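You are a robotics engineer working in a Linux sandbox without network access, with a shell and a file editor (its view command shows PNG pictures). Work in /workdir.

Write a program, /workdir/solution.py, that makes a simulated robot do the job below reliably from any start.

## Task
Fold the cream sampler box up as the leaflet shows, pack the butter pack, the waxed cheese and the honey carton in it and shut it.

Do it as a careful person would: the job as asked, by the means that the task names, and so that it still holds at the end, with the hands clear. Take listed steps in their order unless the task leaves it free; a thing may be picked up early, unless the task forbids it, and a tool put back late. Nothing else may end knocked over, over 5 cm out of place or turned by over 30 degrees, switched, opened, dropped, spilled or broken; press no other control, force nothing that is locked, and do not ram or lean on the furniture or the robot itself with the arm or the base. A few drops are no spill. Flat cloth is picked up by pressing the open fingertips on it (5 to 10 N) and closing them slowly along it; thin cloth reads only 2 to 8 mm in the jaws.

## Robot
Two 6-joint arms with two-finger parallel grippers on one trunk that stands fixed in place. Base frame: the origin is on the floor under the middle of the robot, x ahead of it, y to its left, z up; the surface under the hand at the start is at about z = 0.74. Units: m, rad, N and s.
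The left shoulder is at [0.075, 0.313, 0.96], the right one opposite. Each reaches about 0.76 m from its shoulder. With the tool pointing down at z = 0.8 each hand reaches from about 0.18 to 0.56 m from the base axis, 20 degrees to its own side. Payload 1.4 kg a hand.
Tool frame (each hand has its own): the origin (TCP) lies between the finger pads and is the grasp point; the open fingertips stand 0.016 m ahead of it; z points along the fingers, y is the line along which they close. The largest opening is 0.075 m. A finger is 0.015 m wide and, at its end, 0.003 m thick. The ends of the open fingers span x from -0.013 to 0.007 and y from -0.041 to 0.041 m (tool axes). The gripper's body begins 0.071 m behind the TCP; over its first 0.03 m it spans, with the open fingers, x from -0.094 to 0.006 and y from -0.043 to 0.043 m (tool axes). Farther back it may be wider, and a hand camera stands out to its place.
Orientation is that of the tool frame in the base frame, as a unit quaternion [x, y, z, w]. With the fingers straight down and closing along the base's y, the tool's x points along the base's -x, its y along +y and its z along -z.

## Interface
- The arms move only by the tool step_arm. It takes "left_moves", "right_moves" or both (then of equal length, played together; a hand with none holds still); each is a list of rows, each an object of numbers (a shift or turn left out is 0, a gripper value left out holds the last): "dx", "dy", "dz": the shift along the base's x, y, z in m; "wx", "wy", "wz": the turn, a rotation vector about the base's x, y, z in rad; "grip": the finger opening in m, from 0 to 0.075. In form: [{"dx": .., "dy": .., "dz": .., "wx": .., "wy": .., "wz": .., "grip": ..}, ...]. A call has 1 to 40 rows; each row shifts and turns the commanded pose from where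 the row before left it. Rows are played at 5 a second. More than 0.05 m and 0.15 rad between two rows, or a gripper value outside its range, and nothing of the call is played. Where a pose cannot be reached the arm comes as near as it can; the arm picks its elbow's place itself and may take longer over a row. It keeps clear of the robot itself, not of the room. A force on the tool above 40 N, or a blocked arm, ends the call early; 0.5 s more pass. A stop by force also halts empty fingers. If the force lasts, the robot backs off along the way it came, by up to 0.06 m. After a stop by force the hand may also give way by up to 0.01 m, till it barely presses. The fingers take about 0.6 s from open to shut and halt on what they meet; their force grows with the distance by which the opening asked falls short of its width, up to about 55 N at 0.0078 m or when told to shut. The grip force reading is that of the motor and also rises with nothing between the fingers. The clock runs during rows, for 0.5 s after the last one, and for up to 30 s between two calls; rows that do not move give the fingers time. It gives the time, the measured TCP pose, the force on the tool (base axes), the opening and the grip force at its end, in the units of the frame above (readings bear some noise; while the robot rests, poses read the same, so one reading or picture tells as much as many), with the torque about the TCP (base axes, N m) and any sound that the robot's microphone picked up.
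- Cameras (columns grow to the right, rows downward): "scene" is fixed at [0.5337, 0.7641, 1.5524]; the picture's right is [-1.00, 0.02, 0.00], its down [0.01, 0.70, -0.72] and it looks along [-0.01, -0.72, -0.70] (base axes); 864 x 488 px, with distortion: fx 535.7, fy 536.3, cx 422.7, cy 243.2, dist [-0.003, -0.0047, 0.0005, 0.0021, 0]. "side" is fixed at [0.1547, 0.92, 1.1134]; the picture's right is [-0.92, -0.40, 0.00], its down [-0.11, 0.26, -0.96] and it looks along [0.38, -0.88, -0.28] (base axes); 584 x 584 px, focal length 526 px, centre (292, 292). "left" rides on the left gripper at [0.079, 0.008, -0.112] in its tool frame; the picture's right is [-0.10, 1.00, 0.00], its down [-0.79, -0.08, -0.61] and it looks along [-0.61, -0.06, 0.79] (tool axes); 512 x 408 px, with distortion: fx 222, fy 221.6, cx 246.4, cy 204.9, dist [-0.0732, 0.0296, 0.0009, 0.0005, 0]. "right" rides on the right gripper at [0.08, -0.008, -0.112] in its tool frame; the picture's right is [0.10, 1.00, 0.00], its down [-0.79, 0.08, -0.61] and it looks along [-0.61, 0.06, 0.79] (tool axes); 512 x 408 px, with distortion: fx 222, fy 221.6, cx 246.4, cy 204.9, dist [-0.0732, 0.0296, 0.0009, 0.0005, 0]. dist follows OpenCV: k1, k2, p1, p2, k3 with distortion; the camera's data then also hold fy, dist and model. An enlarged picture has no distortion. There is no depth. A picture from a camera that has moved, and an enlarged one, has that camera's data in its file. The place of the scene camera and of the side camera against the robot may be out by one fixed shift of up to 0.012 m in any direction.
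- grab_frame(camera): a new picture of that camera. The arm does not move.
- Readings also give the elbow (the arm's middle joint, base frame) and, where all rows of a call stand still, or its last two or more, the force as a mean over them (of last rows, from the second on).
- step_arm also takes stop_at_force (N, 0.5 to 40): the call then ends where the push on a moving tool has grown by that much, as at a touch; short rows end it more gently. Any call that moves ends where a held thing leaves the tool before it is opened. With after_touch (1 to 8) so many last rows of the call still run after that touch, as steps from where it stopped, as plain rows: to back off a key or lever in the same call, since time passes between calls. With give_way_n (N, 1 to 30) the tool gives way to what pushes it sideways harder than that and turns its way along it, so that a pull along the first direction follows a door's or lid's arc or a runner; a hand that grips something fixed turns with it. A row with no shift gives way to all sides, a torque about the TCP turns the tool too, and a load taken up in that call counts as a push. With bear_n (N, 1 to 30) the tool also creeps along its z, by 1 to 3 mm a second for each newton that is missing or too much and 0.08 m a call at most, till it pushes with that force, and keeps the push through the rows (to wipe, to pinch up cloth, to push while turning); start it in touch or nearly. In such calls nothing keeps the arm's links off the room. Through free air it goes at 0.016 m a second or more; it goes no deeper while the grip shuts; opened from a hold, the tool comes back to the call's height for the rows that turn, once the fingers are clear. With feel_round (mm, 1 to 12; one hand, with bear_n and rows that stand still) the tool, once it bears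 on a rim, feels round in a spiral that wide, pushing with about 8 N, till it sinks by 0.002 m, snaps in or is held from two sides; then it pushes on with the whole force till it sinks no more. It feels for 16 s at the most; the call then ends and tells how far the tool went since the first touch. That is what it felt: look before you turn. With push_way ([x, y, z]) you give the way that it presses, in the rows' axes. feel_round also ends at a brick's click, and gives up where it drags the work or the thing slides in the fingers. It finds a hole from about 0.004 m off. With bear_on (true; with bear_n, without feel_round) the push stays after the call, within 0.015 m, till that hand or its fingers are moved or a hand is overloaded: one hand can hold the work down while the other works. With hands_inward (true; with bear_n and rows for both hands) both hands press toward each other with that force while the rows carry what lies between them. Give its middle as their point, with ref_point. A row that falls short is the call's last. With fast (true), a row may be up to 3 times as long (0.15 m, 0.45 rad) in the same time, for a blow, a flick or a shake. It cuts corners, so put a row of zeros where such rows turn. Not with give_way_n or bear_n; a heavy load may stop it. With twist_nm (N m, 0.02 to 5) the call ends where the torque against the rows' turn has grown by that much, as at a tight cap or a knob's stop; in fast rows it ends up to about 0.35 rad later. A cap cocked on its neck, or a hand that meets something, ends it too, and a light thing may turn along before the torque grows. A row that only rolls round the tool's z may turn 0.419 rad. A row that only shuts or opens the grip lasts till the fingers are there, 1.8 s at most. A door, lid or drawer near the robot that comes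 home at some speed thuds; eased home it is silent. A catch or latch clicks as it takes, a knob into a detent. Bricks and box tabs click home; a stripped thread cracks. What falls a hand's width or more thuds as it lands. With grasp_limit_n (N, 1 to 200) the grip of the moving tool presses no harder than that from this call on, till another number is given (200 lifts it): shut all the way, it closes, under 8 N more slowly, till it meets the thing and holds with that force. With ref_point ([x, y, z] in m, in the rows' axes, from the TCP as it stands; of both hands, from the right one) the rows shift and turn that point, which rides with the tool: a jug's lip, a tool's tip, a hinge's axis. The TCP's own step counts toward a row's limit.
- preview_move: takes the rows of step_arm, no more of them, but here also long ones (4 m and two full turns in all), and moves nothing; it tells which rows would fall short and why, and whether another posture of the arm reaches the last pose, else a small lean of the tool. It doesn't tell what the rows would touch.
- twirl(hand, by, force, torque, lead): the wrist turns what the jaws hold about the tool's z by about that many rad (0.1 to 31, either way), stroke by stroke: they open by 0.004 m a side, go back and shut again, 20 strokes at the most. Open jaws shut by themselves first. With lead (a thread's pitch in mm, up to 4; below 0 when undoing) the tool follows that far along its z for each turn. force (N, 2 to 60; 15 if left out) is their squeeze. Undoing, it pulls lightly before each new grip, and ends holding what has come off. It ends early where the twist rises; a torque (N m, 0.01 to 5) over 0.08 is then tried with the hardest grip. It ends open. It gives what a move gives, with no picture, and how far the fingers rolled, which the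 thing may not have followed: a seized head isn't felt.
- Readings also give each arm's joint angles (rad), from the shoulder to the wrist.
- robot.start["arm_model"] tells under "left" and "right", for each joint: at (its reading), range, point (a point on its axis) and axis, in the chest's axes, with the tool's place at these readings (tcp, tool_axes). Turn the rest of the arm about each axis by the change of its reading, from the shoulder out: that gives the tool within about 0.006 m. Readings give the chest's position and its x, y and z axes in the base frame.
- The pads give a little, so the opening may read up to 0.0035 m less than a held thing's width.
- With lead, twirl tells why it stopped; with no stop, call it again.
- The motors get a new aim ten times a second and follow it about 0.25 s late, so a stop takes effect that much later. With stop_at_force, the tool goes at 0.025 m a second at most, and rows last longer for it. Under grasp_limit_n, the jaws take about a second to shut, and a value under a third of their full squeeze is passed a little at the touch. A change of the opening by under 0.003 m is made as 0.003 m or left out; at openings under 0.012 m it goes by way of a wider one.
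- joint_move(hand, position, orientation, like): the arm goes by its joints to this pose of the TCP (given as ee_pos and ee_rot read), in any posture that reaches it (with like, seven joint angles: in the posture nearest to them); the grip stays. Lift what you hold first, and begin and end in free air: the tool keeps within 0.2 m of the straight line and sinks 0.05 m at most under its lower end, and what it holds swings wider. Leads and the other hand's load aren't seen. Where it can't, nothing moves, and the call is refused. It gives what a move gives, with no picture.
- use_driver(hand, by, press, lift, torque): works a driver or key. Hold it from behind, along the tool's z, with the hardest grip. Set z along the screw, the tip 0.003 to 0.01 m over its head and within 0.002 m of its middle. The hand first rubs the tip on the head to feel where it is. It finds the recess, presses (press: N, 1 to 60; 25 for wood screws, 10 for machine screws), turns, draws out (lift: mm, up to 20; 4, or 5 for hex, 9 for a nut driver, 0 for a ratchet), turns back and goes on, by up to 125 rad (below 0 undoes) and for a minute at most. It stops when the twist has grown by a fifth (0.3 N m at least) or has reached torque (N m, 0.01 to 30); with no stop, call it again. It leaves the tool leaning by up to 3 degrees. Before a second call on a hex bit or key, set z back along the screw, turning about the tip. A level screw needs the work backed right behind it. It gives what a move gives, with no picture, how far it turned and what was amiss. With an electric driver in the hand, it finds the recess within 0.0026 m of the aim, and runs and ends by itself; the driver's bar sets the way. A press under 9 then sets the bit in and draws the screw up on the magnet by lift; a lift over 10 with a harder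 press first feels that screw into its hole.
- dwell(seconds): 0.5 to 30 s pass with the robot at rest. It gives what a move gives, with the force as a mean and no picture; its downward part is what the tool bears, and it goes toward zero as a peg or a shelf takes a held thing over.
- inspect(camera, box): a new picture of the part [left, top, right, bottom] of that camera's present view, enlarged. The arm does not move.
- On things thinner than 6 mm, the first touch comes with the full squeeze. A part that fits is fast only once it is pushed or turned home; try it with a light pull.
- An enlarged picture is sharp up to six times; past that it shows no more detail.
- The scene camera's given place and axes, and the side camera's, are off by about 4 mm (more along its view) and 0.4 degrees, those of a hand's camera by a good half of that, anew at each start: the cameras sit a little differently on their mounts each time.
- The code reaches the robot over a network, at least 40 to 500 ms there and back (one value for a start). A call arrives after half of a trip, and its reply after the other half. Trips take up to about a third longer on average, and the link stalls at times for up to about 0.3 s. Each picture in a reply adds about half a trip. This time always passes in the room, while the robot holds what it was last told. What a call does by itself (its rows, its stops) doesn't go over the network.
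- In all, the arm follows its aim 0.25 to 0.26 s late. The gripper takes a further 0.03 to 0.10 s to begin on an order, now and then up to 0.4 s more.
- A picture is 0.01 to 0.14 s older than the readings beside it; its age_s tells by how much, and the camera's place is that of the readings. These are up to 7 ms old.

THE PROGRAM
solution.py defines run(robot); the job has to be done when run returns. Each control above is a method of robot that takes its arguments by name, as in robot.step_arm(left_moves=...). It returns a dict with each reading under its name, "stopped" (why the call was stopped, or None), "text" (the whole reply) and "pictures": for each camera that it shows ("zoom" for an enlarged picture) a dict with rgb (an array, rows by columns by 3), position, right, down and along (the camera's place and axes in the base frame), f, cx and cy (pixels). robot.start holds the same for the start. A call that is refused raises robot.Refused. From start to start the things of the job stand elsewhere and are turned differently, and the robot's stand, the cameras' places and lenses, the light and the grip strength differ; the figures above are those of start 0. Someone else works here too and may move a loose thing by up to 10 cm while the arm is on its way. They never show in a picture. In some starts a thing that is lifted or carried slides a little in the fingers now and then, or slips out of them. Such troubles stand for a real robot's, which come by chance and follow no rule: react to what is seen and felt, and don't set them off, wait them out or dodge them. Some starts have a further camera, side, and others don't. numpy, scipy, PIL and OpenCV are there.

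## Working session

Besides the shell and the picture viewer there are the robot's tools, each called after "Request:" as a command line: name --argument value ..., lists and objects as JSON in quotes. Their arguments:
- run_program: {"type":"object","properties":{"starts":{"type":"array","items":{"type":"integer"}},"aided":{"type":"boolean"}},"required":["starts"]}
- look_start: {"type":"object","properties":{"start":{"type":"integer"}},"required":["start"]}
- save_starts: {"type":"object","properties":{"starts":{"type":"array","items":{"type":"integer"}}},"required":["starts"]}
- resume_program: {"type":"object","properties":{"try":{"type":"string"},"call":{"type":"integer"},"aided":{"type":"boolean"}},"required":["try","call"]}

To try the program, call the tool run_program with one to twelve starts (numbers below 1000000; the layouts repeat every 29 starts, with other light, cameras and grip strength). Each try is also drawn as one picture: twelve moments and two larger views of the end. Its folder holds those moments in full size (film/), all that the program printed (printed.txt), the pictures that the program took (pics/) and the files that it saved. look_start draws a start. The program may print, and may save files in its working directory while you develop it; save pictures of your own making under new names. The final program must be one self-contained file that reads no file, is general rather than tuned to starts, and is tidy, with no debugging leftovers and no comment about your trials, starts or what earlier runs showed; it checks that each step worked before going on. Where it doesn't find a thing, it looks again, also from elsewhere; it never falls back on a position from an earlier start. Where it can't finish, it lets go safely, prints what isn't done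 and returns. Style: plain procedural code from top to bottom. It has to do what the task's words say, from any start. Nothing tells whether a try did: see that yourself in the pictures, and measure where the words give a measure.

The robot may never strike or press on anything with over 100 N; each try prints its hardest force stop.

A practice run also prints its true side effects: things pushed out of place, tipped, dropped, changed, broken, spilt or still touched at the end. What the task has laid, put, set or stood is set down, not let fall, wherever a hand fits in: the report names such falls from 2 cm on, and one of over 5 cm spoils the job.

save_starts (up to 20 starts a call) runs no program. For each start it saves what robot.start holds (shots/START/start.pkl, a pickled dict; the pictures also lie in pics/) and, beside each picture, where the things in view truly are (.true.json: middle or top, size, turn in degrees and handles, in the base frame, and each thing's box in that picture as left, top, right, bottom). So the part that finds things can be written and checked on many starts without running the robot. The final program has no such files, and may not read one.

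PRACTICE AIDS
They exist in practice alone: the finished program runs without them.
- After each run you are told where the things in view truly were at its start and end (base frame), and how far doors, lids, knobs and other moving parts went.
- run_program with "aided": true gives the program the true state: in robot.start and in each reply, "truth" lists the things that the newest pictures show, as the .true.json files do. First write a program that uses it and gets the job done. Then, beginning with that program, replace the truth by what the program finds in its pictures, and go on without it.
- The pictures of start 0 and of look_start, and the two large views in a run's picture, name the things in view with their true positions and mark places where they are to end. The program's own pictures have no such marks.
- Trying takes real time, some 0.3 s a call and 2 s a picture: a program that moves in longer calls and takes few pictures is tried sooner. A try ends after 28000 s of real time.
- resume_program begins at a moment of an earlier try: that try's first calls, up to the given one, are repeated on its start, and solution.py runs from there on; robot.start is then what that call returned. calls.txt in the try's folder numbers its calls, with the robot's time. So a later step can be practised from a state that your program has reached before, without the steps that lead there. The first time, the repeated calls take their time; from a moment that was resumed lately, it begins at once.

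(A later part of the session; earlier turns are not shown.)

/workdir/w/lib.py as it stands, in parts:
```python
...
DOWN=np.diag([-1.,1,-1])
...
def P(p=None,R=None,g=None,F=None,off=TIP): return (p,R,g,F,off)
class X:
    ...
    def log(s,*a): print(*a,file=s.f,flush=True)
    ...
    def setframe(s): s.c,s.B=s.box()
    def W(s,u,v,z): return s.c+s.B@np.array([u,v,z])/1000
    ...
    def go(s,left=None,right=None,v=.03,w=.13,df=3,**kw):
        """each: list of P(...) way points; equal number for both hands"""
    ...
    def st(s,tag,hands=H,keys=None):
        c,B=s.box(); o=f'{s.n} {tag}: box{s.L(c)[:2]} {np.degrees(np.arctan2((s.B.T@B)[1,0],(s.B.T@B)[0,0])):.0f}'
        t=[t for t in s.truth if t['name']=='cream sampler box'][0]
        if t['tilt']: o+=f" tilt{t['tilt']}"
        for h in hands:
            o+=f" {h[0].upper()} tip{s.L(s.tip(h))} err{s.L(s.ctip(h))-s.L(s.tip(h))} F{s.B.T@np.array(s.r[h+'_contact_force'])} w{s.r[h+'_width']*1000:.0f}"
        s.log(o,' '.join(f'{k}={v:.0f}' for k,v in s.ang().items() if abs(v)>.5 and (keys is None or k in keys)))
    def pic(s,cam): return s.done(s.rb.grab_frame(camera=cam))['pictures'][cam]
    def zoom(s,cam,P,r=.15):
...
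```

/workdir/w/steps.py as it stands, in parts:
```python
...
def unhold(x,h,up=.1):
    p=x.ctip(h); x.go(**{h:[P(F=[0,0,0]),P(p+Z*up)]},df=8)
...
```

```bash
cd /workdir; cat w/lib.py; echo ------------; cat w/steps.py; echo -----------; cat solution.py; echo ---------; cat w/show.py
```

```text
import numpy as np, pickle, os, glob, cv2
from scipy.spatial.transform import Rotation as Rot
np.set_printoptions(precision=1,suppress=True,linewidth=220)
H=('left','right')
DOWN=np.diag([-1.,1,-1])
TIP=np.array([-.003,0,.016])
def rz(d): return Rot.from_euler('z',d,degrees=True).as_matrix()
def rx(d): return Rot.from_euler('x',d,degrees=True).as_matrix()
def ry(d): return Rot.from_euler('y',d,degrees=True).as_matrix()
SH={'right side':'Rs','left side':'Ls','right front ear':'Rfe','left front ear':'Lfe','right back ear':'Rbe','left back ear':'Lbe','front wall':'fw','wall top':'wt','inner wall':'iw','back wall':'bw','lid':'lid','right lid wing':'Rw','left lid wing':'Lw','lid flap':'fl'}
KP=np.array([80,80,80,10,10,10.]); JJ=[0,1,3,4,5,6]
AM=pickle.load(open('/workdir/shots/0/start.pkl','rb'))['arm_model']
ARM={h:dict(p=np.array(AM[h]['point'])[JJ]+[0,0,.96],a=np.array(AM[h]['axis'])[JJ],q=np.array(AM[h]['at'])[JJ],lim=np.array(AM[h]['range'])[JJ],tcp=np.array(AM[h]['tcp'])+[0,0,.96],R=Rot.from_matrix(np.array(AM[h]['tool_axes']).T).as_matrix()) for h in H}
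def fk(h,q):
    m=ARM[h]; R=np.eye(3); t=np.zeros(3); pts=[]; ax=[]
    for p,a,r in zip(m['p'],m['a'],Rot.from_rotvec(m['a']*(q-m['q'])[:,None]).as_matrix()):
        pts.append(R@p+t); ax.append(R@a); t=t+R@(p-r@p); R=R@r
    T=R@m['tcp']+t; ax=np.array(ax)
    return T,R@m['R'],np.vstack([np.cross(ax,T-np.array(pts)).T,ax.T])
def ik(h,p,R,q,off=np.zeros(3)):
    """joint angles that put the tool point off at p, turned as nearly like R as the joint ranges allow"""
    lo,hi=ARM[h]['lim'][:,0]+.05,ARM[h]['lim'][:,1]-.05; w=np.array([1,1,1,.03,.03,.03]); lo[2]=.6; q=np.clip(q,lo,hi)
    for i in range(40):
        T,Rq,Jm=fk(h,q); a=Rq@off; Jm[:3]+=np.cross(Jm[3:].T,a).T
        e=np.r_[p-T-a,Rot.from_matrix(R@Rq.T).as_rotvec()]*w; Jm=Jm*w[:,None]; free=np.ones(6,bool)
        for _ in range(3):
            A=Jm*free; d=np.linalg.solve(A.T@A+2e-6*np.eye(6),A.T@e)
            stuck=((q<=lo)&(d<0))|((q>=hi)&(d>0))
            if not stuck.any(): break
            free&=~stuck
        q=np.clip(q+d/max(1,abs(d).max()/.2),lo,hi)
        if abs(d).max()<1e-5: break
    return q,np.linalg.norm(e[3:])/.03+np.linalg.norm(e[:3])*20
def P(p=None,R=None,g=None,F=None,off=TIP): return (p,R,g,F,off)
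class X:
    def __init__(s,robot,state=None):
        s.rb=robot; s.r=robot.start; s.n=0; s.f=open('log.txt','w'); s.states={}
        s.cmd={h:[np.array(s.r[h+'_ee_pos']),Rot.from_quat(s.r[h+'_ee_rot']).as_matrix(),s.r[h+'_width'],np.array(s.r[h+'_ee_pos']),Rot.from_quat(s.r[h+'_ee_rot']).as_matrix(),np.zeros(3),np.array(s.r[h+'_joint angles'])[JJ]] for h in H} if 'left_ee_pos' in s.r else None
        s.truth=s.r.get('truth')
        if state:
            s.n=state[1]; s.cmd,s.r=pickle.load(open(glob.glob(f'/workdir/runs/{state[0]:03d}_*/states.pkl')[0],'rb'))[state[1]]
            s.truth=s.r.get('truth')
    def log(s,*a): print(*a,file=s.f,flush=True)
    def done(s,r):
        s.n+=1
        if 'left_ee_pos' in r: s.r={k:v for k,v in r.items() if k!='pictures'}
        if 'truth' in r: s.truth=r['truth']
        s.states[s.n]=({h:[np.array(x) for x in s.cmd[h]] for h in H},s.r); pickle.dump(s.states,open('states.pkl','wb'))
        return r
    def pose(s,h): return np.array(s.r[h+'_ee_pos']),Rot.from_quat(s.r[h+'_ee_rot']).as_matrix()
    def tip(s,h,off=TIP): p,R=s.pose(h); return p+R@off
    def ctip(s,h,off=TIP): return s.cmd[h][3]+s.cmd[h][4]@off
    def box(s):
        t=[t for t in s.truth if t['name']=='cream sampler box'][0]
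        return np.array([t['centre'][0],t['centre'][1],.74]),rz(t['yaw']+90)
    def ang(s): return {SH[t['name'][18:]]:t['now'] for t in s.truth if 'now' in t}
    def setframe(s): s.c,s.B=s.box()
    def W(s,u,v,z): return s.c+s.B@np.array([u,v,z])/1000
    def L(s,p): return s.B.T@(p-s.c)*1000
    def go(s,left=None,right=None,v=.03,w=.13,df=3,**kw):
        """each: list of P(...) way points; equal number for both hands"""
        W={h:(x if isinstance(x,list) else [x]) for h,x in zip(H,(left,right)) if x is not None}
        warned=False; rows={h:[] for h in W}; poses={h:[] for h in W}
        cur={h:list(s.cmd[h]) for h in W}   # cmd p,R,g, wanted p,R,F,q
        for k in range(max(len(x) for x in W.values())):
            n=1; seg={}
            for h in W:
                wp=W[h][k] if k<len(W[h]) else P()
                p,R,g,F,off=wp
                g0,p0,R0,F0=cur[h][2:6]; R=R0 if R is None else R; g=g0 if g is None else g; F=F0 if F is None else np.array(F,float)
                t0=p0+R0@off; p=t0 if p is None else p
                rv=Rot.from_matrix(R@R0.T).as_rotvec(); seg[h]=(t0,p,R0,rv,g0,g,F0,F,off)
                n=max(n,int(np.ceil(np.linalg.norm(p-t0)/v)),int(np.ceil(np.linalg.norm(rv)/w)),int(np.ceil(np.linalg.norm(F-F0)/df)))
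            for h in W:
                t0,p,R0,rv,g0,g,F0,F,off=seg[h]
                for i in range(1,n+1):
                    R=Rot.from_rotvec(rv*i/n).as_matrix()@R0; pw=t0+(p-t0)*i/n-R@off; f=F0+(F-F0)*i/n
                    q,e=ik(h,pw+R@off,R,cur[h][6],off)
                    if e>.09 and not warned: warned=True; s.log('  UNREACH',h,round(e,3),s.L(pw+R@off),q)
                    _,Rq,Jm=fk(h,q); lim=ARM[h]['lim']; pc,Rc,_=fk(h,np.clip(q+Jm.T@np.r_[f,np.cross(Rq@off,f)]/KP,lim[:,0]+.03,lim[:,1]-.03))
                    d=pc-cur[h][0]; r=Rot.from_matrix(Rc@cur[h][1].T).as_rotvec(); gg=float(g0+(g-g0)*i/n)
                    if np.linalg.norm(d)<5e-5 and np.linalg.norm(r)<3e-4: pc,Rc=cur[h][:2]; d=r=np.zeros(3)
                    rows[h].append(dict(dx=float(d[0]),dy=float(d[1]),dz=float(d[2]),wx=float(r[0]),wy=float(r[1]),wz=float(r[2]),grip=min(max(gg,0),.075)))
                    cur[h]=[pc,Rc,gg,pw,R,f,q]; poses[h].append(cur[h])
        N=len(next(iter(rows.values()))); r2={h:[] for h in rows}; p2={h:[] for h in rows}
        for i in range(N):
            k=int(max(max(np.linalg.norm([rows[h][i][c] for c in ('dx','dy','dz')])/.048,np.linalg.norm([rows[h][i][c] for c in ('wx','wy','wz')])/.148) for h in rows))+1
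            for h in rows:
                r2[h]+=[{c:(v if c=='grip' else v/k) for c,v in rows[h][i].items()}]*k; p2[h]+=[poses[h][i]]*k
        rows,poses=r2,p2; N=len(next(iter(rows.values())))
        for a in range(0,N,40):
            r=s.rb.step_arm(**{h+'_moves':rows[h][a:a+40] for h in rows},**kw)
            for h in rows: s.cmd[h]=list(poses[h][min(a+40,N)-1])
            if r['stopped']:
                s.log('  STOP',r['stopped'])
                for h in H:
                    p=np.array(r[h+'_ee_pos']); R=Rot.from_quat(r[h+'_ee_rot']).as_matrix()
                    s.cmd[h]=[p,R,s.cmd[h][2],p,R,np.zeros(3),np.array(r[h+'_joint angles'])[JJ]]
            for k in r:
                if 'sound' in k or 'short' in k or 'reach' in k or 'hear' in k: s.log('  *',k,r[k])
            s.done(r)
            if r['stopped'] or any('reach' in k for k in r): raise RuntimeError('stopped')
        return r
    def st(s,tag,hands=H,keys=None):
        c,B=s.box(); o=f'{s.n} {tag}: box{s.L(c)[:2]} {np.degrees(np.arctan2((s.B.T@B)[1,0],(s.B.T@B)[0,0])):.0f}'
        t=[t for t in s.truth if t['name']=='cream sampler box'][0]
        if t['tilt']: o+=f" tilt{t['tilt']}"
        for h in hands:
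            o+=f" {h[0].upper()} tip{s.L(s.tip(h))} err{s.L(s.ctip(h))-s.L(s.tip(h))} F{s.B.T@np.array(s.r[h+'_contact_force'])} w{s.r[h+'_width']*1000:.0f}"
        s.log(o,' '.join(f'{k}={v:.0f}' for k,v in s.ang().items() if abs(v)>.5 and (keys is None or k in keys)))
    def pic(s,cam): return s.done(s.rb.grab_frame(camera=cam))['pictures'][cam]
    def zoom(s,cam,P,r=.15):
        c=s.rb.start['pictures'][cam] if cam in s.rb.start.get('pictures',{}) and 'dist' in s.rb.start['pictures'].get('left',{}) else None
        if c is None:
            st=glob.glob(os.getcwd())[0].split('start')[1].split('_')[0]
            c=pickle.load(open(f'/workdir/shots/{st}/start.pkl','rb'))['pictures'][cam]
        d=P-c['position']; z=d@c['along']; x=c['f']*(d@c['right'])/z+c['cx']; y=c['f']*(d@c['down'])/z+c['cy']; k=c['f']*r/z
        h,w=c['rgb'].shape[:2]; ky=k*h/w
        return s.done(s.rb.inspect(camera=cam,box=[int(max(x-k,0)),int(max(y-ky,0)),int(min(x+k,w)),int(min(y+ky,h))]))['pictures']['zoom']
------------
from lib import *
Z=np.array([0,0,1.])
def cs(a): return np.cos(np.radians(a)),np.sin(np.radians(a))
def rot(ax,d): return Rot.from_rotvec(np.array(ax,float)/np.linalg.norm(ax)*np.radians(d)).as_matrix()
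def other(h): return H[1-H.index(h)]
def sg(h): return 1 if h=='left' else -1
def lean(e,t,R=DOWN):
    """tool top leans toward horizontal direction e by t degrees"""
    return rot(np.cross(Z,e),t)@R
def across(e):
    """fingers down, closing along e, camera toward the robot"""
    y=e if e[1]>0 else -e
    return np.c_[np.cross(y,-Z),y,-Z]
def outer(R,e,g): return TIP+[0,np.sign(R[:,1]@e)*g/2,0]
def hold(x,h,p,R,F=20):
    x.go(**{h:[P(p+Z*.1,R,0,[0,0,0]),P(p+Z*.012)]})
    x.go(**{h:[P(p+Z*.003,F=[0,0,-3]),P(F=[0,0,-F])]},v=.008,df=6)
def unhold(x,h,up=.1):
    p=x.ctip(h); x.go(**{h:[P(F=[0,0,0]),P(p+Z*up)]},df=8)
def bite(x,h,o,e,L,top=38,N=12,T=5,t0=8,roll=.8,FH=20,pitch=0,key=None,g=.05):
    """friction lift. o hinge point on table, e outward, L panel length"""
    R0=rot(e,pitch*-np.sign(e[1]))@across(e); R=lean(e,t0,R0); off=outer(R,e,g); k=other(h)
    x.go(**{h:[P(o+e*(L+.013)+Z*.07,R,g,[0,0,0],off),P(o+e*(L+.013)+Z*.01,off=off)]})
    x.go(**{h:[P(o+e*(L+.013),F=-3*Z,off=off),P(o+e*(L-.003),F=-6*e-3.5*Z,off=off),P(off=off)]},v=.006)
    p=x.tip(h,off); x.log('  seat',(p-o)@e*1000-L*1000,(p[2]-.74)*1000)
    x.go(**{h:P(p,F=-N*e-4*Z,off=off),k:P(F=.6*N*e-FH*Z)})
    p=x.tip(h,off); x.log('  seat',(p-o)@e*1000-L*1000,(p[2]-.74)*1000)
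    w=[]
    for a in np.linspace(0,top,9):
        c,s=cs(a); r=e*c+Z*s; t=Z*c-e*s
        w.append(P(p+L*(r-e),lean(e,t0-roll*a,R0),F=-N*r+t*T*min(1,.3+a/15)*(1 if a<22 else .8),off=off))
    x.go(**{h:w},df=6)
    x.st('bitten',[h],key)
    p=x.ctip(h,off)
    x.go(**{h:[P(F=[0,0,0],off=off),P(p+e*.025+Z*.005,lean(e,t0,R0),off=off)],k:P(F=-FH*Z)},df=6)
    x.st('rest',[],key)
def wedge(x,h,o,e,L,top=140,T=3.5,t0=40,t1=45,r=None,pitch=0,key=None,g=.07,back=60,wait=2):
    R0=rot(e,pitch*-np.sign(e[1]))@across(e); R=lean(e,t0,R0); off=outer(R,e,g); r=r or L-.011
    x.go(**{h:[P(o+e*(L+.018)+Z*.025,R,g,[0,0,0],off),P(o+e*(L+.018)+Z*.004,off=off)]})
    x.go(**{h:[P(o+e*(r-.002)+Z*.003,F=-2*e,off=off),P(off=off)]},v=.007)
    x.st('under',[h],key); x.log('  tipz',(x.tip(h,off)[2]-.74)*1000)
    w=[]
    for a in np.linspace(10,top,14):
        c,s=cs(a); tt=t0+(t1-t0)*np.clip((a-70)/50,0,1)
        w.append(P(o-e*.003+r*(e*c+Z*s),lean(e,tt,R0),F=(Z*c-e*s)*T if a>40 else -e*T+Z*T*.7,off=off))
    x.go(**{h:w+[P(off=off)]*(1+wait*5)})
    x.st('over',[h],key)
    w=[]
    for a in np.linspace(top,back,5):
        c,s=cs(a); w.append(P(o-e*.003+r*(e*c+Z*s),lean(e,t0+(t1-t0)*np.clip((a-70)/50,0,1),R0),F=[0,0,0],off=off))
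    x.go(**{h:w+[P(o+e*(L+.02)+Z*(L+.02),off=off)]})
    x.st('rest',[],key)
def side(x,h):
    s=sg(h); e=x.B@[0,s,0]; o=x.W(0,s*101.5,0); k=other(h); key=['Ls' if s>0 else 'Rs']
    hold(x,k,x.W(0,-s*45,0),lean(-e,22,across(e)))
    bite(x,h,o,e,.051,key=key,top=36,roll=.6)
    wedge(x,h,o,e,.051,key=key)
def ear(x,h,f,top=160,sa=72,s0=.014):
    s=sg(h); e=x.B@[0,s,0]; U=x.B@[f,0,0]; c,sn=cs(sa); d=e*c+Z*sn; n=Z*c-e*sn
    o=x.W(f*63,s*101.5,0)+d*s0; R=lambda a: lean(e,np.interp(a,[40,130],[40,0]),across(e))
    def at(a): c,s=cs(a); return o+np.interp(a,[60,130],[.047,.040])*(U*c+n*s)-n*np.interp(a,[-30,0,90],[.0,0,0])
    def ff(a): c,s=cs(a); return 1.2*(n*c-U*s)
    p=at(0)+e*.022
    x.go(**{h:[P(p+e*.03+Z*.06,R(0),0,[0,0,0]),P(p)]})
    for A in ([0,10,20,30,40,50],[60,70,80,90,100],list(range(110,top+1,10))+[top]*3):
        x.go(**{h:[P(at(a),R(a),F=ff(a)) for a in A]})
        x.st('ear %d'%A[-1],[h])
    x.go(**{h:[P(at(a),R(max(a,120)),F=[0,0,0]) for a in np.linspace(top,top-60,4)]+[P(at(top-60)+Z*.07)]})
    x.st('ear rest',[])
def ear(x,h,f,top=150,sa=80,s0=.027,r=.028):
    s=sg(h); e=x.B@[0,s,0]; U=x.B@[f,0,0]; c,sn=cs(sa); d=e*c+Z*sn; n=Z*c-e*sn
    o=x.W(f*63,s*101.5,1.5)+d*s0
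    def at(a): c,s=cs(a); return o+r*(U*c+n*s)
    def R(a): c,s=cs(a); X=-(U*c+n*s); return np.c_[X,np.cross(-d,X),-d]
    a0=0 if f>0 else 28
    p=at(0)+e*.004
    q=x.ctip(h); x.go(**{h:[P(p+d*.07,R(a0),.035,[0,0,0])]},w=.14); x.go(**{h:[P(p),P(g=0),P(),P()]},v=.02)
    x.st('pinched',[h])
    for A in ([15,30,45,60],list(np.linspace(70,top,8))+[top]*4):
        x.go(**{h:[P(at(a),R(max(a,a0))) for a in A]})
        x.st('ear %d'%A[-1],[h])
    x.go(**{h:[P(at(a),R(a)) for a in np.linspace(top,85,6)]+[P(g=.025),P(),P(at(85)+Z*.06)]})
    x.st('ear rest',[])
    return R
def thing(x,name): return [t for t in x.truth if t['name'].startswith(name)][0]
def yawR(a): return rz(a)@DOWN
def move_item(x,h,p,a,q,b,up=.008):
    p=np.r_[p[:2],.748]; q=np.r_[q[:2],.749]
    x.go(**{h:[P(p+Z*.1,yawR(a),.075,[0,0,0]),P(p)]})
    x.go(**{h:P(g=0)},grasp_limit_n=6); x.go(**{h:[P(),P()]}); x.st('grip',[h],[]); x.log(x.r[h+'_finger_force'])
    x.go(**{h:[P(p+Z*up),P(q+Z*up,yawR(b)),P(q)]},v=.02)
    x.go(**{h:[P(g=.075),P(),P(),P(q+Z*.1)]},grasp_limit_n=200)
def turn_box(x,h,c1,da):
    s=sg(h); e=x.B@[0,s,0]; R=lean(e,5,across(e)); p=x.W(-35,s*103.5,26)
    x.go(**{h:[P(p+Z*.08+e*.008,R,.04,[0,0,0]),P(p+e*.008),P(p,g=.02),P(g=0),P(),P()]})
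    w=[P(x.c+(c1-x.c)*t+rz(da*t)@(p-x.c),rz(da*t)@R) for t in np.linspace(0,1,10)]
    x.go(**{h:w+[P(),P(g=.03),P(),P(),P(w[-1][0]+Z*.09+rz(da)@e*.008)]})
    x.setframe(); x.log('box',x.c,np.degrees(np.arctan2(x.B[1,0],x.B[0,0])),x.c*1000-c1*1000)
def front(x):
    h='right'; e=x.B@[-1,0,0]; o=x.W(-66.5,0,0); key=['fw','wt','iw']
    hold(x,'left',x.W(5,15,0),lean(-e,33,across(e)))
    bite(x,h,o,e,.105,key=key,top=26,roll=.7,T=4)
def roll(x):
    h='right'; e=x.B@[-1,0,0]; o=x.W(-66.5,0,0); R0=across(e); L=.105; r=.093
    x.go(right=[P(o+e*(L+.02)+Z*.03,lean(e,40,R0),0,[0,0,0]),P(o+e*(L+.02)+Z*.006),P(o+e*r+Z*.005)],v=.015)
    x.st('under',[h])
    for A in (range(10,61,10),(70,80,90)):
        w=[]
        for a in A:
            c,s=cs(a); t=Z*c-e*s; w.append(P(o+r*(e*c+Z*s)-t*.004,F=3*t))
        x.go(right=w); x.st('up',[h])
    x.pic('left')
    o2=o+Z*.052
    for A in ((10,20,30),(40,50,60),(70,80,90)):
        w=[]
        for a in A:
            c,s=cs(a); t=-Z*s-e*c; w.append(P(o2+.043*(Z*c-e*s)-t*.003,lean(e,np.interp(a,[20,90],[40,5]),R0),F=6*t-2*Z))
        x.go(right=w+[P()],v=.01); x.st('roll',[h]); x.zoom('side',o2,.12)
def raise_front(x):
    h='right'; e=x.B@[-1,0,0]; o=x.W(-66.5,0,1.5); R0=across(e); key=['fw','wt','iw','Ls','Rs','Lfe','Rfe']
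    def D(a): c,s=cs(a); return e*c+Z*s
    def at(f,a,r=.028): return o+.053*D(f)+r*D(a)
    R=lean(e,45,R0); g=.04; off=outer(R,e,g)
    x.go(right=[P(o+e*.125+Z*.03,R,g,[0,0,0],off),P(o+e*.12+Z*.006,off=off),P(at(0,20,.03)-Z*.004,off=off)],v=.012)
    x.go(right=[P(at(0,45),g=0),P(),P()],v=.006); x.st('pinched',[h],key)
    for A in ((10,20,30),(40,50,60),(70,80,90,90)):
        x.go(right=[P(at(f,45+f*.68),lean(e,45-f*.68,R0),F=-1*Z-e*1) for f in A]); x.st('up',[h],key)
    x.zoom('side',o+Z*.04,.12)
    x.go(right=[P(at(f,45+f*.68),lean(e,45-f*.68,R0),F=[0,0,0]) for f in (75,60,50)]+[P(g=.03),P(),P(at(50,80,.075))]); x.st('rest',[h],key)
def roll(x):
    h='right'; e=x.B@[-1,0,0]; o=x.W(-66.5,0,1.5); R0=across(e); key=['fw','wt','iw','Ls','Rs','Lfe','Rfe']
    def D(a): c,s=cs(a); return e*c+Z*s
    def at(f,a,r=.04): return o+.053*D(f)+r*D(a)+.005*D(a-90)
    x.go(right=[P(at(45,80,.075)+e*.03,lean(e,30,R0),0),P(at(45,80)+e*.025)])
    g=.06
    for A in (((45,80,0),(60,100,1.5),(75,118,3),(90,135,4)),((90,150,5),(90,165,6),(90,180,6))):
        x.go(right=[P(at(f,a),lean(e,np.interp(a,[110,170],[30,0]),R0),F=T*D(a+90)) for f,a,T in A]+[P()],v=.008); x.st('roll',[h],key); x.zoom('side',o+Z*.04,.12)
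    p=x.ctip(h)
    def inner(g): return TIP+[0,-np.sign(R0[:,1]@e)*g/2,0]
    x.go(right=[P(p+e*gg/2,g=gg) for gg in (.015,.03,.045,.06)]+[P()]); x.st('open',[h],key)
    for A in (((195,.058),(210,.054),(225,.046)),((240,.036),(255,.026),(270,.016))):
        x.go(right=[P(at(90,a,.036)+e*gg/2,g=gg,F=-Z*5*max(0,-cs(a)[0])) for a,gg in A]+[P()],v=.005); x.st('down',[h],key); x.zoom('side',o+Z*.04,.12)
    r=x.go(right=[P(o+Z*.016-e*.004,g=0),P(),P(),P()]); x.st('shut',[h],key); x.log(r['text'][-300:])
    x.go(right=[P(g=.03),P(),P(),P(o+Z*.12)]); x.st('rest',[h],key); x.zoom('side',o+Z*.04,.12)
def lock(x):
    h='right'; e=x.B@[-1,0,0]; o=x.W(-66.5,0,1.5); R0=across(e); key=['fw','wt','iw','Ls','Rs','Lfe','Rfe']
    def at(th,r=.037): c,s=cs(th); return o+Z*(.053-r*s)-e*(.007+r*c)
    for A in (((0,.058,8),(12,.054,11),(25,.050,13)),((35,.044,13),(45,.038,13),(55,.032,12)),((65,.025,10),(75,.018,8))):
        r=x.go(right=[P(at(th)+e*gg/2,g=gg,F=-Z*T) for th,gg,T in A]+[P()],v=.005); x.st('down',[h],key)
    r=x.go(right=[P(o+Z*.016-e*.004,g=0,F=-Z*5),P(),P(),P()]); x.st('shut',[h],key); x.log(r['text'][-200:]); x.zoom('side',o+Z*.04,.12)
    x.go(right=[P(g=.03,F=[0,0,0]),P(),P(),P(o+Z*.12)]); x.st('rest',[h],key); x.zoom('side',o+Z*.04,.12)
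-----------
import sys; sys.path.insert(0,'/workdir/w')
from steps import *
def run(robot):
    x=X(robot,(25,78)); x.setframe()
    lock(x)
    x.go(right=P(x.W(-200,0,150))); unhold(x,'left'); x.go(left=P(x.W(250,0,150),DOWN)); x.st('end',[]); x.zoom('side',x.W(0,0,30),.12); x.zoom('scene',x.W(0,0,30),.2)
---------
import sys,glob,cv2,numpy as np,os
d=sorted(glob.glob('/workdir/runs/*'))[-1] if len(sys.argv)<2 or sys.argv[1]=='-' else glob.glob(f'/workdir/runs/{int(sys.argv[1]):03d}_*')[0]
print(d)
if os.path.exists(d+'/log.txt'): print(open(d+'/log.txt').read())
fs=[f for f in sorted(glob.glob(d+'/pics/*.png')) if not os.path.basename(f).startswith('000')]
if len(sys.argv)>2: fs=[f for f in fs if int(os.path.basename(f).split('_')[0]) in map(int,sys.argv[2:])]
if os.path.exists('/workdir/w/a.png'): os.remove('/workdir/w/a.png')
if fs:
    Hh=400 if len(fs)<=6 else 300; rows=[[]]; Wd=1600
    for f in fs:
        im=cv2.imread(f); im=cv2.resize(im,(int(im.shape[1]*Hh/im.shape[0]),Hh),interpolation=cv2.INTER_AREA); cv2.putText(im,os.path.basename(f)[:-4],(3,15),0,.5,(0,255,0),2)
        if sum(i.shape[1] for i in rows[-1])+im.shape[1]>Wd: rows.append([])
        rows[-1].append(im)
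    rows=[np.hstack(r) for r in rows]; Wd=max(r.shape[1] for r in rows)
    cv2.imwrite('/workdir/w/a.png',np.vstack([np.pad(r,((0,0),(0,Wd-r.shape[1]),(0,0))) for r in rows]))
```

```bash
cd /workdir; python w/show.py 26; ls runs/026*/ runs/026*/pics runs/026*/film; cat runs/026*/calls.txt | tail -15; ls pics
```

```text
/workdir/runs/026_start0
79 down: box[0. 0.] 0 R tip[-44.5   0.9  41.5] err[-6.5 -0.9 -2.6] F[ 0.8  0.3 11.7] w50 wt=67 iw=38 fw=91 Lfe=110 Rfe=106 Ls=91 Rs=89
80 down: box[0. 0.] 0 R tip[-50.7   1.9  10.3] err[-3.6 -1.9 13.9] F[-0.1  3.7  4.4] w32 iw=54 fw=90 wt=97 Lfe=91 Rfe=90 Ls=90 Rs=90
81 down: box[0. 0.] 0 R tip[-55.7   2.2  11. ] err[-3.2 -2.2  7.8] F[ 0.5 -1.7  3.7] w20 iw=83 fw=89 wt=83 Lfe=90 Rfe=90 Ls=89 Rs=89
82 shut: box[0. 0.] 0 R tip[-61.1   1.9  11.3] err[-1.4 -1.9  6.2] F[ 2.5 -3.2  1.7] w8 fw=90 iw=110 wt=70 Lfe=90 Rfe=90 Ls=88 Rs=88
0.2229, 1.1539]
right joints allow a turn about the tool's z of: [1.571, -2.618]
chest position: [-0.0003, 0.0002, 0.9601]
chest axes: [[1.0, 0.0, 0.0002], [0.0, 1.0, -0.0001], [-0.0002, 0.0001, 1.0]]
84 rest: box[0. 0.] 0 R tip[-65.1   1.7 116.5] err[-1.4 -1.7  5. ] F[-0.8  2.3 -1.6] w30 wt=70 iw=109 fw=90 Ls=88 Lfe=90 Rs=88 Rfe=90
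88 end: box[0. 0.] 0 wt=48 iw=59 fw=50 Lfe=84 Rfe=82 Rbe=62

runs/026_start0/:
calls.txt
film
film.png
log.txt
pics
printed.txt
solution.py
states.pkl

runs/026_start0/film:
00_167s.png
01_167s.png
02_177s.png
03_177s.png
04_177s.png
05_187s.png
06_187s.png
07_198s.png
08_198s.png
09_198s.png
10_204s.png
11_204s.png

runs/026_start0/pics:
115_zoom.json
115_zoom.png
118_zoom.json
118_zoom.png
122_zoom.json
122_zoom.png
123_zoom.json
123_zoom.png
76 187.3 s step_arm
77 187.4 s inspect
78 189.0 s step_arm
79 191.0 s step_arm
80 192.8 s step_arm
81 194.4 s step_arm
82 195.8 s step_arm
83 195.9 s inspect
84 198.1 s step_arm
85 198.2 s inspect
86 199.8 s step_arm
87 201.8 s step_arm
88 204.1 s step_arm
89 204.2 s inspect
90 204.3 s inspect
```

View /workdir/w/a.png

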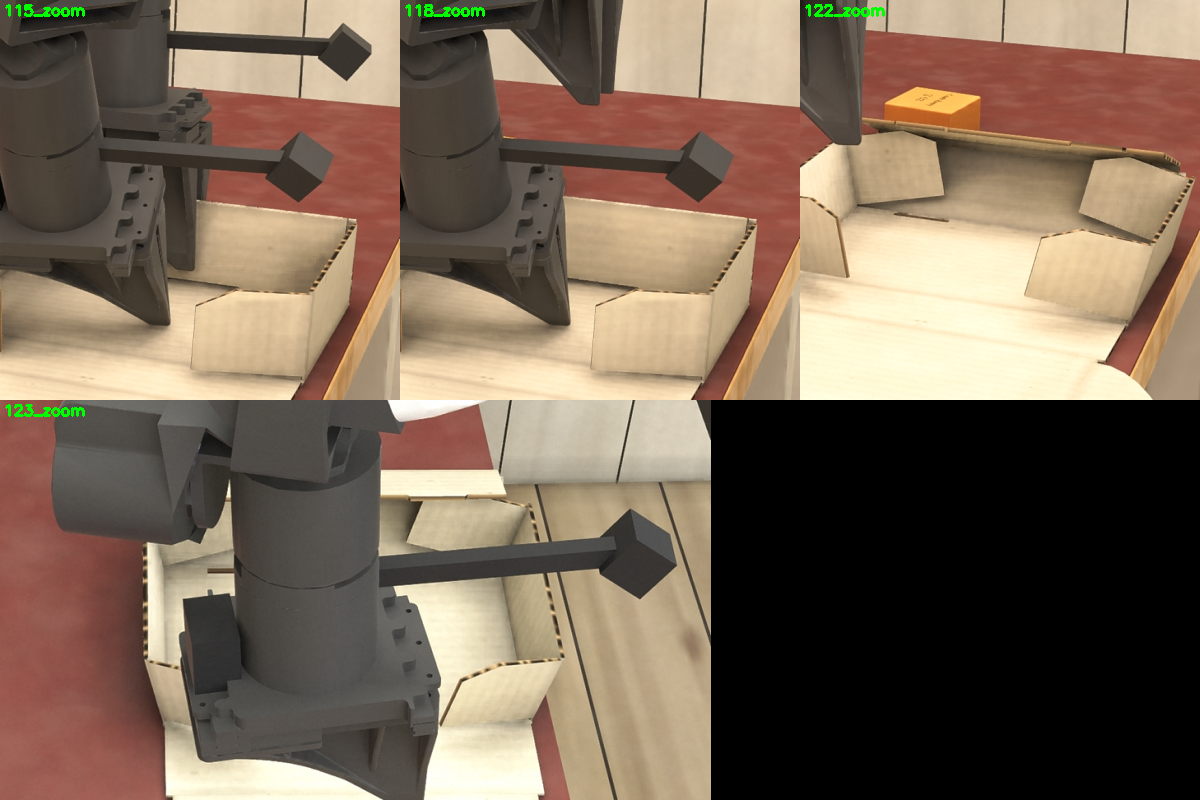

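```bash
cd /workdir; cat > solution.py <<'E'
import sys; sys.path.insert(0,'/workdir/w')
from steps import *
def run(robot):
    x=X(robot,(26,84)); x.setframe()
    key=['fw','wt','iw','Ls','Rs','Lfe','Rfe']; h='right'
    x.log(list(x.r.keys()))
    x.go(right=[P(x.W(-62,0,75),g=0),P(),P()]); x.st('above',[h],key)
    for F in (4,8,12,16,20,25):
        r=x.go(right=[P(x.W(-62,0,55),F=-Z*F),P(),P()],v=.007); x.st('press %d'%F,[h],key)
        if 'lick' in r['text']: x.log(r['text'][:300])
    x.zoom('side',x.W(-60,0,40),.1)
    x.go(right=[P(F=[0,0,0]),P(x.W(-62,0,120))],df=8); x.st('off',[h],key)
    x.go(right=P(x.W(-200,0,150))); x.st('away',[],key); unhold(x,'left'); x.st('unheld',[],key); x.go(left=P(x.W(250,0,150),DOWN)); x.st('end',[]); x.zoom('side',x.W(0,0,30),.12)
E
```

```text
(no output)
```

Request:
resume_program --try "026_start0" --call 84 --aided true

```text
start 0: the program ran to its end; ended at 216 s after 13 calls; force stops 0; side effects: none; picture: runs/027_start0/film.png
truly, at the start (base frame, m): cream sampler box middle [0.39, 0.058, 0.741], turned -91.0 degrees; butter pack middle [0.53, 0.231, 0.756], turned 123.0 degrees; cream sampler box inside top [0.392, 0.058, 0.743], turned -91.0 degrees; waxed cheese middle [0.478, 0.353, 0.756], turned -108.0 degrees; honey carton middle [0.494, -0.32, 0.756], turned 81.0 degrees; cream sampler box right front ear middle [0.295, -0.067, 0.741], turned to -0.0 degrees (shut 90.0, open 0.0); cream sampler box right side middle [0.387, -0.069, 0.741], turned to 0.0 degrees (shut 90.0, open 0.0); cream sampler box front wall middle [0.298, 0.06, 0.741], turned to -0.0 degrees (shut 90.0, open 0.0); cream sampler box wall top middle [0.269, 0.061, 0.741], turned to -0.0 degrees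 (shut 90.0, open 0.0); cream sampler box right back ear middle [0.479, -0.07, 0.741], turned to 0.0 degrees (shut 90.0, open 0.0); cream sampler box inner wall middle [0.241, 0.061, 0.741], turned to -0.0 degrees (shut 90.0, open 0.0); cream sampler box back wall middle [0.482, 0.056, 0.741], turned to -0.0 degrees (shut 90.0, open 0.0); cream sampler box right lid wing middle [0.57, -0.061, 0.741], turned to 0.0 degrees (shut 90.0, open 0.0); cream sampler box left front ear middle [0.3, 0.187, 0.741], turned to -0.0 degrees (shut 90.0, open 0.0); cream sampler box left side middle [0.393, 0.185, 0.741], turned to 0.0 degrees (shut 90.0, open 0.0); cream sampler box lid middle [0.569, 0.055, 0.741], turned to -0.0 degrees (shut 90.0, open 0.0)
truly, at the end (base frame, m): cream sampler box middle [0.394, -0.079, 0.741], turned -1.0 degrees; butter pack middle [0.356, 0.387, 0.756], turned 95.0 degrees; cream sampler box inside top [0.394, -0.078, 0.743], turned -1.0 degrees; waxed cheese middle [0.475, 0.369, 0.756], turned -124.0 degrees; honey carton middle [0.494, -0.32, 0.756], turned 81.0 degrees; cream sampler box wall top middle [0.392, -0.178, 0.784], turned to 41.7 degrees (shut 90.0, open 0.0); cream sampler box inner wall middle [0.393, -0.157, 0.802], turned to 54.1 degrees (shut 90.0, open 0.0); cream sampler box lid flap middle [0.401, 0.182, 0.741], turned to 0.0 degrees (shut 90.0, open 0.0); cream sampler box lid middle [0.399, 0.1, 0.742], turned to -0.1 degrees (shut 90.0, open 0.0); cream sampler box front wall middle [0.392, -0.162, 0.761], turned to 50.6 degrees (shut 90.0, open 0.0); cream sampler box left front ear middle [0.313, -0.144, 0.774], turned to 83.5 degrees (shut 90.0, open 0.0); cream sampler box right front ear middle [0.474,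 -0.15, 0.774], turned to 79.2 degrees (shut 90.0, open 0.0); cream sampler box left lid wing middle [0.283, 0.106, 0.742], turned to 0.1 degrees (shut 90.0, open 0.0); cream sampler box right lid wing middle [0.515, 0.1, 0.742], turned to 0.1 degrees (shut 90.0, open 0.0); cream sampler box back wall middle [0.397, 0.013, 0.742], turned to 0.1 degrees (shut 90.0, open 0.0); cream sampler box right back ear middle [0.481, -0.005, 0.773], turned to 62.0 degrees (shut 90.0, open 0.0)
truly, parts that move: cream sampler box right front ear turns from 90 (shut) to 0 (open) degrees: -0 at the start, -0 to 108.6 on the way, 79.2 at the end; cream sampler box right side turns from 90 (shut) to 0 (open) degrees: 0 at the start, 0 to 90.1 on the way, 73.3 at the end; cream sampler box front wall turns from 90 (shut) to 0 (open) degrees: -0 at the start, -0 to 91.7 on the way, 50.6 at the end; cream sampler box wall top turns from 90 (shut) to 0 (open) degrees: -0 at the start, -0 to 97.3 on the way, 41.7 at the end; cream sampler box right back ear turns from 90 (shut) to 0 (open) degrees: 0 at the start, 0 to 62 on the way, 62 at the end; cream sampler box inner wall turns from 90 (shut) to 0 (open) degrees: -0 at the start, -0 to 109.8 on the way, 54.1 at the end; cream sampler box back wall turns from 90 (shut) to 0 (open) degrees: -0 at the start, -0 to 0.1 on the way, 0.1 at the end; cream sampler box right lid wing turns from 90 (shut) to 0 (open) degrees: 0 at the start, 0 to 0.1 on the way, 0.1 at the end
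```

```bash
cd /workdir; python w/show.py
```

```text
/workdir/runs/027_start0
['stopped', 'text', 'time', 'left_ee_pos', 'left_ee_rot', 'left_contact_force', 'left_wrist_torque', 'left_width', 'left_finger_force', 'left_joint angles', 'left_elbow', 'right_ee_pos', 'right_ee_rot', 'right_contact_force', 'right_wrist_torque', 'right_width', 'right_finger_force', 'right_joint angles', 'right_elbow', "right joints allow a turn about the tool's z of", 'chest position', 'chest axes', 'truth']
85 above: box[0. 0.] 0 R tip[-63.3   0.2  76.3] err[ 1.3 -0.2 -1.3] F[ 0.9 -0.1  0.7] w0 wt=70 iw=109 fw=90 Ls=88 Lfe=90 Rfe=90 Rs=88
86 press 4: box[0. 0.] 0 R tip[-64.9   2.   53.7] err[ 2.9 -2.   1.3] F[-0.1  0.3  1.7] w0 wt=70 iw=109 fw=90 Lfe=90 Rfe=90 Ls=88 Rs=88
87 press 8: box[0. 0.] 0 R tip[-65.8   1.9  51.3] err[ 3.8 -1.9  3.7] F[-0.3  0.9  6.1] w0 wt=70 iw=109 fw=90 Lfe=90 Rfe=90 Ls=88 Rs=88
88 press 12: box[0. 0.] 0 R tip[-66.1   1.7  50.8] err[ 4.1 -1.7  4.2] F[-1.  -2.3 11.3] w0 wt=70 iw=109 fw=90 Lfe=90 Rfe=90 Ls=88 Rs=88
89 press 16: box[0. 0.] 0 R tip[-68.2   2.1  50.4] err[ 6.2 -2.1  4.6] F[-2.3  0.8 11.8] w0 wt=56 iw=70 fw=87 Lfe=89 Rfe=89 Ls=85 Rs=85
90 press 20: box[0. 0.] 0 R tip[-92.4   8.7  28.2] err[30.4 -8.7 26.8] F[-3.3  0.   5.3] w0 wt=47 fw=64 iw=59 Lfe=84 Rfe=85 Ls=82 Rs=84
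91 press 25: box[0. 0.] 0 R tip[-94.3  10.9  17. ] err[ 32.3 -10.9  38. ] F[-3.7 -0.2  6. ] w0 fw=70 wt=49 iw=55 Lfe=92 Rfe=86 Ls=82 Rs=84
93 off: box[0. 0.] 0 R tip[-64.3   1.6 116.2] err[ 2.3 -1.6  3.8] F[-2.1  4.  -0.8] w0 iw=54 wt=42 Ls=75 fw=51 Lfe=84 Rs=78 Rfe=79
94 away: box[0. 0.] 0 Ls=75 fw=51 iw=54 Lfe=84 Rs=78 wt=42 Rfe=79
95 unheld: box[0. 0.] 0 iw=54 Ls=75 Lfe=84 fw=51 wt=42 Rs=73 Rfe=79
96 end: box[0. 0.] 0 wt=42 iw=54 fw=51 Lfe=84 Rfe=79 Rbe=62
```

```bash
cd /workdir; cat > solution.py <<'E'
import sys; sys.path.insert(0,'/workdir/w')
from steps import *
def run(robot):
    x=X(robot,(26,84)); x.setframe()
    key=['fw','wt','iw','Ls','Rs','Lfe','Rfe']; h='right'
    for t in x.truth: x.log({k:v for k,v in t.items() if k not in('box',)} if ('wall' in t['name']) else t['name'])
    x.zoom('side',x.W(-60,60,20),.06)
    x.zoom('side',x.W(-60,90,45),.05)
    x.pic('right'); x.pic('left')
    x.go(right=[P(x.W(-58,0,75),g=0),P(),P()]); x.st('above',[h],key)
    for F in (4,8,12,16,20,25):
        r=x.go(right=[P(x.W(-54,0,55),F=-Z*F),P(),P()],v=.007); x.st('press %d'%F,[h],key)
        if 'lick' in r['text']: x.log(r['text'][:300])
    x.zoom('side',x.W(-60,60,20),.06)
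E
```

```text
(no output)
```

Request:
resume_program --try "026_start0" --call 84 --aided true

```text
start 0: the program ran to its end; ended at 209 s after 12 calls; force stops 0; side effects: sampler is still touched; sampler roll is still touched; sampler right back ear is still touched; picture: runs/028_start0/film.png
truly, at the start (base frame, m): cream sampler box middle [0.39, 0.058, 0.741], turned -91.0 degrees; butter pack middle [0.53, 0.231, 0.756], turned 123.0 degrees; cream sampler box inside top [0.392, 0.058, 0.743], turned -91.0 degrees; waxed cheese middle [0.478, 0.353, 0.756], turned -108.0 degrees; honey carton middle [0.494, -0.32, 0.756], turned 81.0 degrees; cream sampler box right front ear middle [0.295, -0.067, 0.741], turned to -0.0 degrees (shut 90.0, open 0.0); cream sampler box right side middle [0.387, -0.069, 0.741], turned to 0.0 degrees (shut 90.0, open 0.0); cream sampler box front wall middle [0.298, 0.06, 0.741], turned to -0.0 degrees (shut 90.0, open 0.0); cream sampler box wall top middle [0.269, 0.061, 0.741], turned to -0.0 degrees (shut 90.0, open 0.0); cream sampler box right back ear middle [0.479, -0.07, 0.741], turned to 0.0 degrees (shut 90.0, open 0.0); cream sampler box inner wall middle [0.241, 0.061, 0.741], turned to -0.0 degrees (shut 90.0, open 0.0); cream sampler box back wall middle [0.482, 0.056, 0.741], turned to -0.0 degrees (shut 90.0, open 0.0); cream sampler box right lid wing middle [0.57, -0.061, 0.741], turned to 0.0 degrees (shut 90.0, open 0.0); cream sampler box left front ear middle [0.3, 0.187, 0.741], turned to -0.0 degrees (shut 90.0, open 0.0); cream sampler box left side middle [0.393, 0.185, 0.741], turned to 0.0 degrees (shut 90.0, open 0.0); cream sampler box lid middle [0.569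, 0.055, 0.741], turned to -0.0 degrees (shut 90.0, open 0.0)
truly, at the end (base frame, m): cream sampler box middle [0.394, -0.079, 0.741], turned -1.0 degrees; butter pack middle [0.356, 0.387, 0.756], turned 95.0 degrees; cream sampler box inside top [0.394, -0.077, 0.743], turned -1.0 degrees; waxed cheese middle [0.475, 0.369, 0.756], turned -124.0 degrees; honey carton middle [0.494, -0.32, 0.756], turned 81.0 degrees; cream sampler box wall top middle [0.393, -0.142, 0.794], turned to 69.8 degrees (shut 90.0, open 0.0); cream sampler box inner wall middle [0.393, -0.138, 0.77], turned to 108.3 degrees (shut 90.0, open 0.0); cream sampler box front wall middle [0.393, -0.145, 0.767], turned to 89.8 degrees (shut 90.0, open 0.0); cream sampler box back wall middle [0.396, 0.013, 0.741], turned to 0.1 degrees (shut 90.0, open 0.0); cream sampler box left back ear middle [0.321, -0.005, 0.768], turned to 71.8 degrees (shut 90.0, open 0.0); cream sampler box left front ear middle [0.32, -0.141, 0.768], turned to 89.6 degrees (shut 90.0, open 0.0); cream sampler box left side middle [0.292, -0.077, 0.767], turned to 88.3 degrees (shut 90.0, open 0.0); cream sampler box right back ear middle [0.475, 0.0, 0.768], turned to 52.5 degrees (shut 90.0, open 0.0); cream sampler box right side middle [0.496, -0.081, 0.767], turned to 88.3 degrees (shut 90.0, open 0.0); cream sampler box lid middle [0.398, 0.1, 0.742], turned to -0.1 degrees (shut 90.0, open 0.0); cream sampler box left lid wing middle [0.282, 0.106, 0.742], turned to 0.1 degrees (shut 90.0, open 0.0)
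truly, parts that move: cream sampler box right front ear turns from 90 (shut) to 0 (open) degrees: -0 at the start, -0 to -0 on the way, -0 at the end; cream sampler box right side turns from 90 (shut) to 0 (open) degrees: 0 at the start, 0 to 88.3 on the way, 88.3 at the end; cream sampler box front wall turns from 90 (shut) to 0 (open) degrees: -0 at the start, -0 to 89.8 on the way, 89.8 at the end; cream sampler box wall top turns from 90 (shut) to 0 (open) degrees: -0 at the start, -0 to 69.8 on the way, 69.8 at the end; cream sampler box right back ear turns from 90 (shut) to 0 (open) degrees: 0 at the start, 0 to 52.6 on the way, 52.5 at the end; cream sampler box inner wall turns from 90 (shut) to 0 (open) degrees: -0 at the start, -0 to 108.8 on the way, 108.3 at the end; cream sampler box back wall turns from 90 (shut) to 0 (open) degrees: -0 at the start, -0 to 0.1 on the way, 0.1 at the end; cream sampler box right lid wing turns from 90 (shut) to 0 (open) degrees: 0 at the start, 0 to 0 on the way, 0 at the end
```

```bash
cd /workdir; python w/show.py
```

```text
/workdir/runs/028_start0
cream sampler box
butter pack
cream sampler box inside
waxed cheese
honey carton
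{'name': 'cream sampler box back wall', 'centre': [0.396, 0.013, 0.741], 'moves': 'turns', 'axis': [1.0, -0.02, 0.0], 'pivot': [0.396, -0.012, 0.741], 'now': 0.1, 'shut_open': [90.0, 0.0]}
{'name': 'cream sampler box wall top', 'centre': [0.393, -0.142, 0.794], 'moves': 'turns', 'axis': [-1.0, 0.02, 0.0], 'pivot': [0.393, -0.146, 0.792], 'now': 69.6, 'shut_open': [90.0, 0.0]}
cream sampler box left back ear
{'name': 'cream sampler box inner wall', 'centre': [0.393, -0.138, 0.77], 'handles': [[0.393, -0.138, 0.753]], 'moves': 'turns', 'axis': [-1.0, 0.02, 0.0], 'pivot': [0.393, -0.139, 0.795], 'now': 108.8, 'shut_open': [90.0, 0.0]}
{'name': 'cream sampler box front wall', 'centre': [0.393, -0.146, 0.767], 'moves': 'turns', 'axis': [-1.0, 0.02, 0.0], 'pivot': [0.393, -0.145, 0.741], 'now': 89.8, 'shut_open': [90.0, 0.0]}
cream sampler box left side
cream sampler box right back ear
cream sampler box left front ear
cream sampler box right side
cream sampler box right front ear
cream sampler box lid
89 above: box[0. 0.] 0 R tip[-59.1  -0.4  75.8] err[ 1.1  0.4 -0.8] F[ 0.8 -0.3  0.6] w0 wt=70 iw=109 fw=90 Ls=88 Lfe=90 Rs=88
90 press 4: box[0. 0.] 0 R tip[-58.2   0.9  55.5] err[ 4.2 -0.9 -0.5] F[-1.3  0.6  4.1] w0 wt=70 iw=109 fw=90 Lfe=90 Ls=88 Rs=88
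91 press 8: box[0. 0.] 0 R tip[-58.4   0.9  55. ] err[ 4.4 -0.9 -0. ] F[ 0.  -0.6  8.4] w0 wt=70 iw=109 fw=90 Lfe=90 Ls=88 Rs=88
92 press 12: box[0. 0.] 0 R tip[-58.5   0.8  54.5] err[ 4.5 -0.8  0.5] F[-0.4  1.3 11.1] w0 wt=70 iw=109 fw=90 Lfe=90 Ls=88 Rs=88
93 press 16: box[0. 0.] 0 R tip[-58.7   0.8  54. ] err[ 4.7 -0.8  1. ] F[-1.2  0.2 15.1] w0 wt=70 iw=108 fw=90 Lfe=90 Ls=88 Rs=88
94 press 20: box[0. 0.] 0 R tip[-58.4   0.9  53.4] err[ 4.4 -0.9  1.6] F[-0.9 -2.3 19.8] w0 wt=70 iw=108 fw=90 Lfe=90 Ls=88 Rs=88
95 press 25: box[0. 0.] 0 R tip[-58.6   1.   53. ] err[ 4.6 -1.   2. ] F[-1.   0.6 24.1] w0 wt=70 iw=108 fw=90 Lfe=90 Ls=88 Rs=88
```

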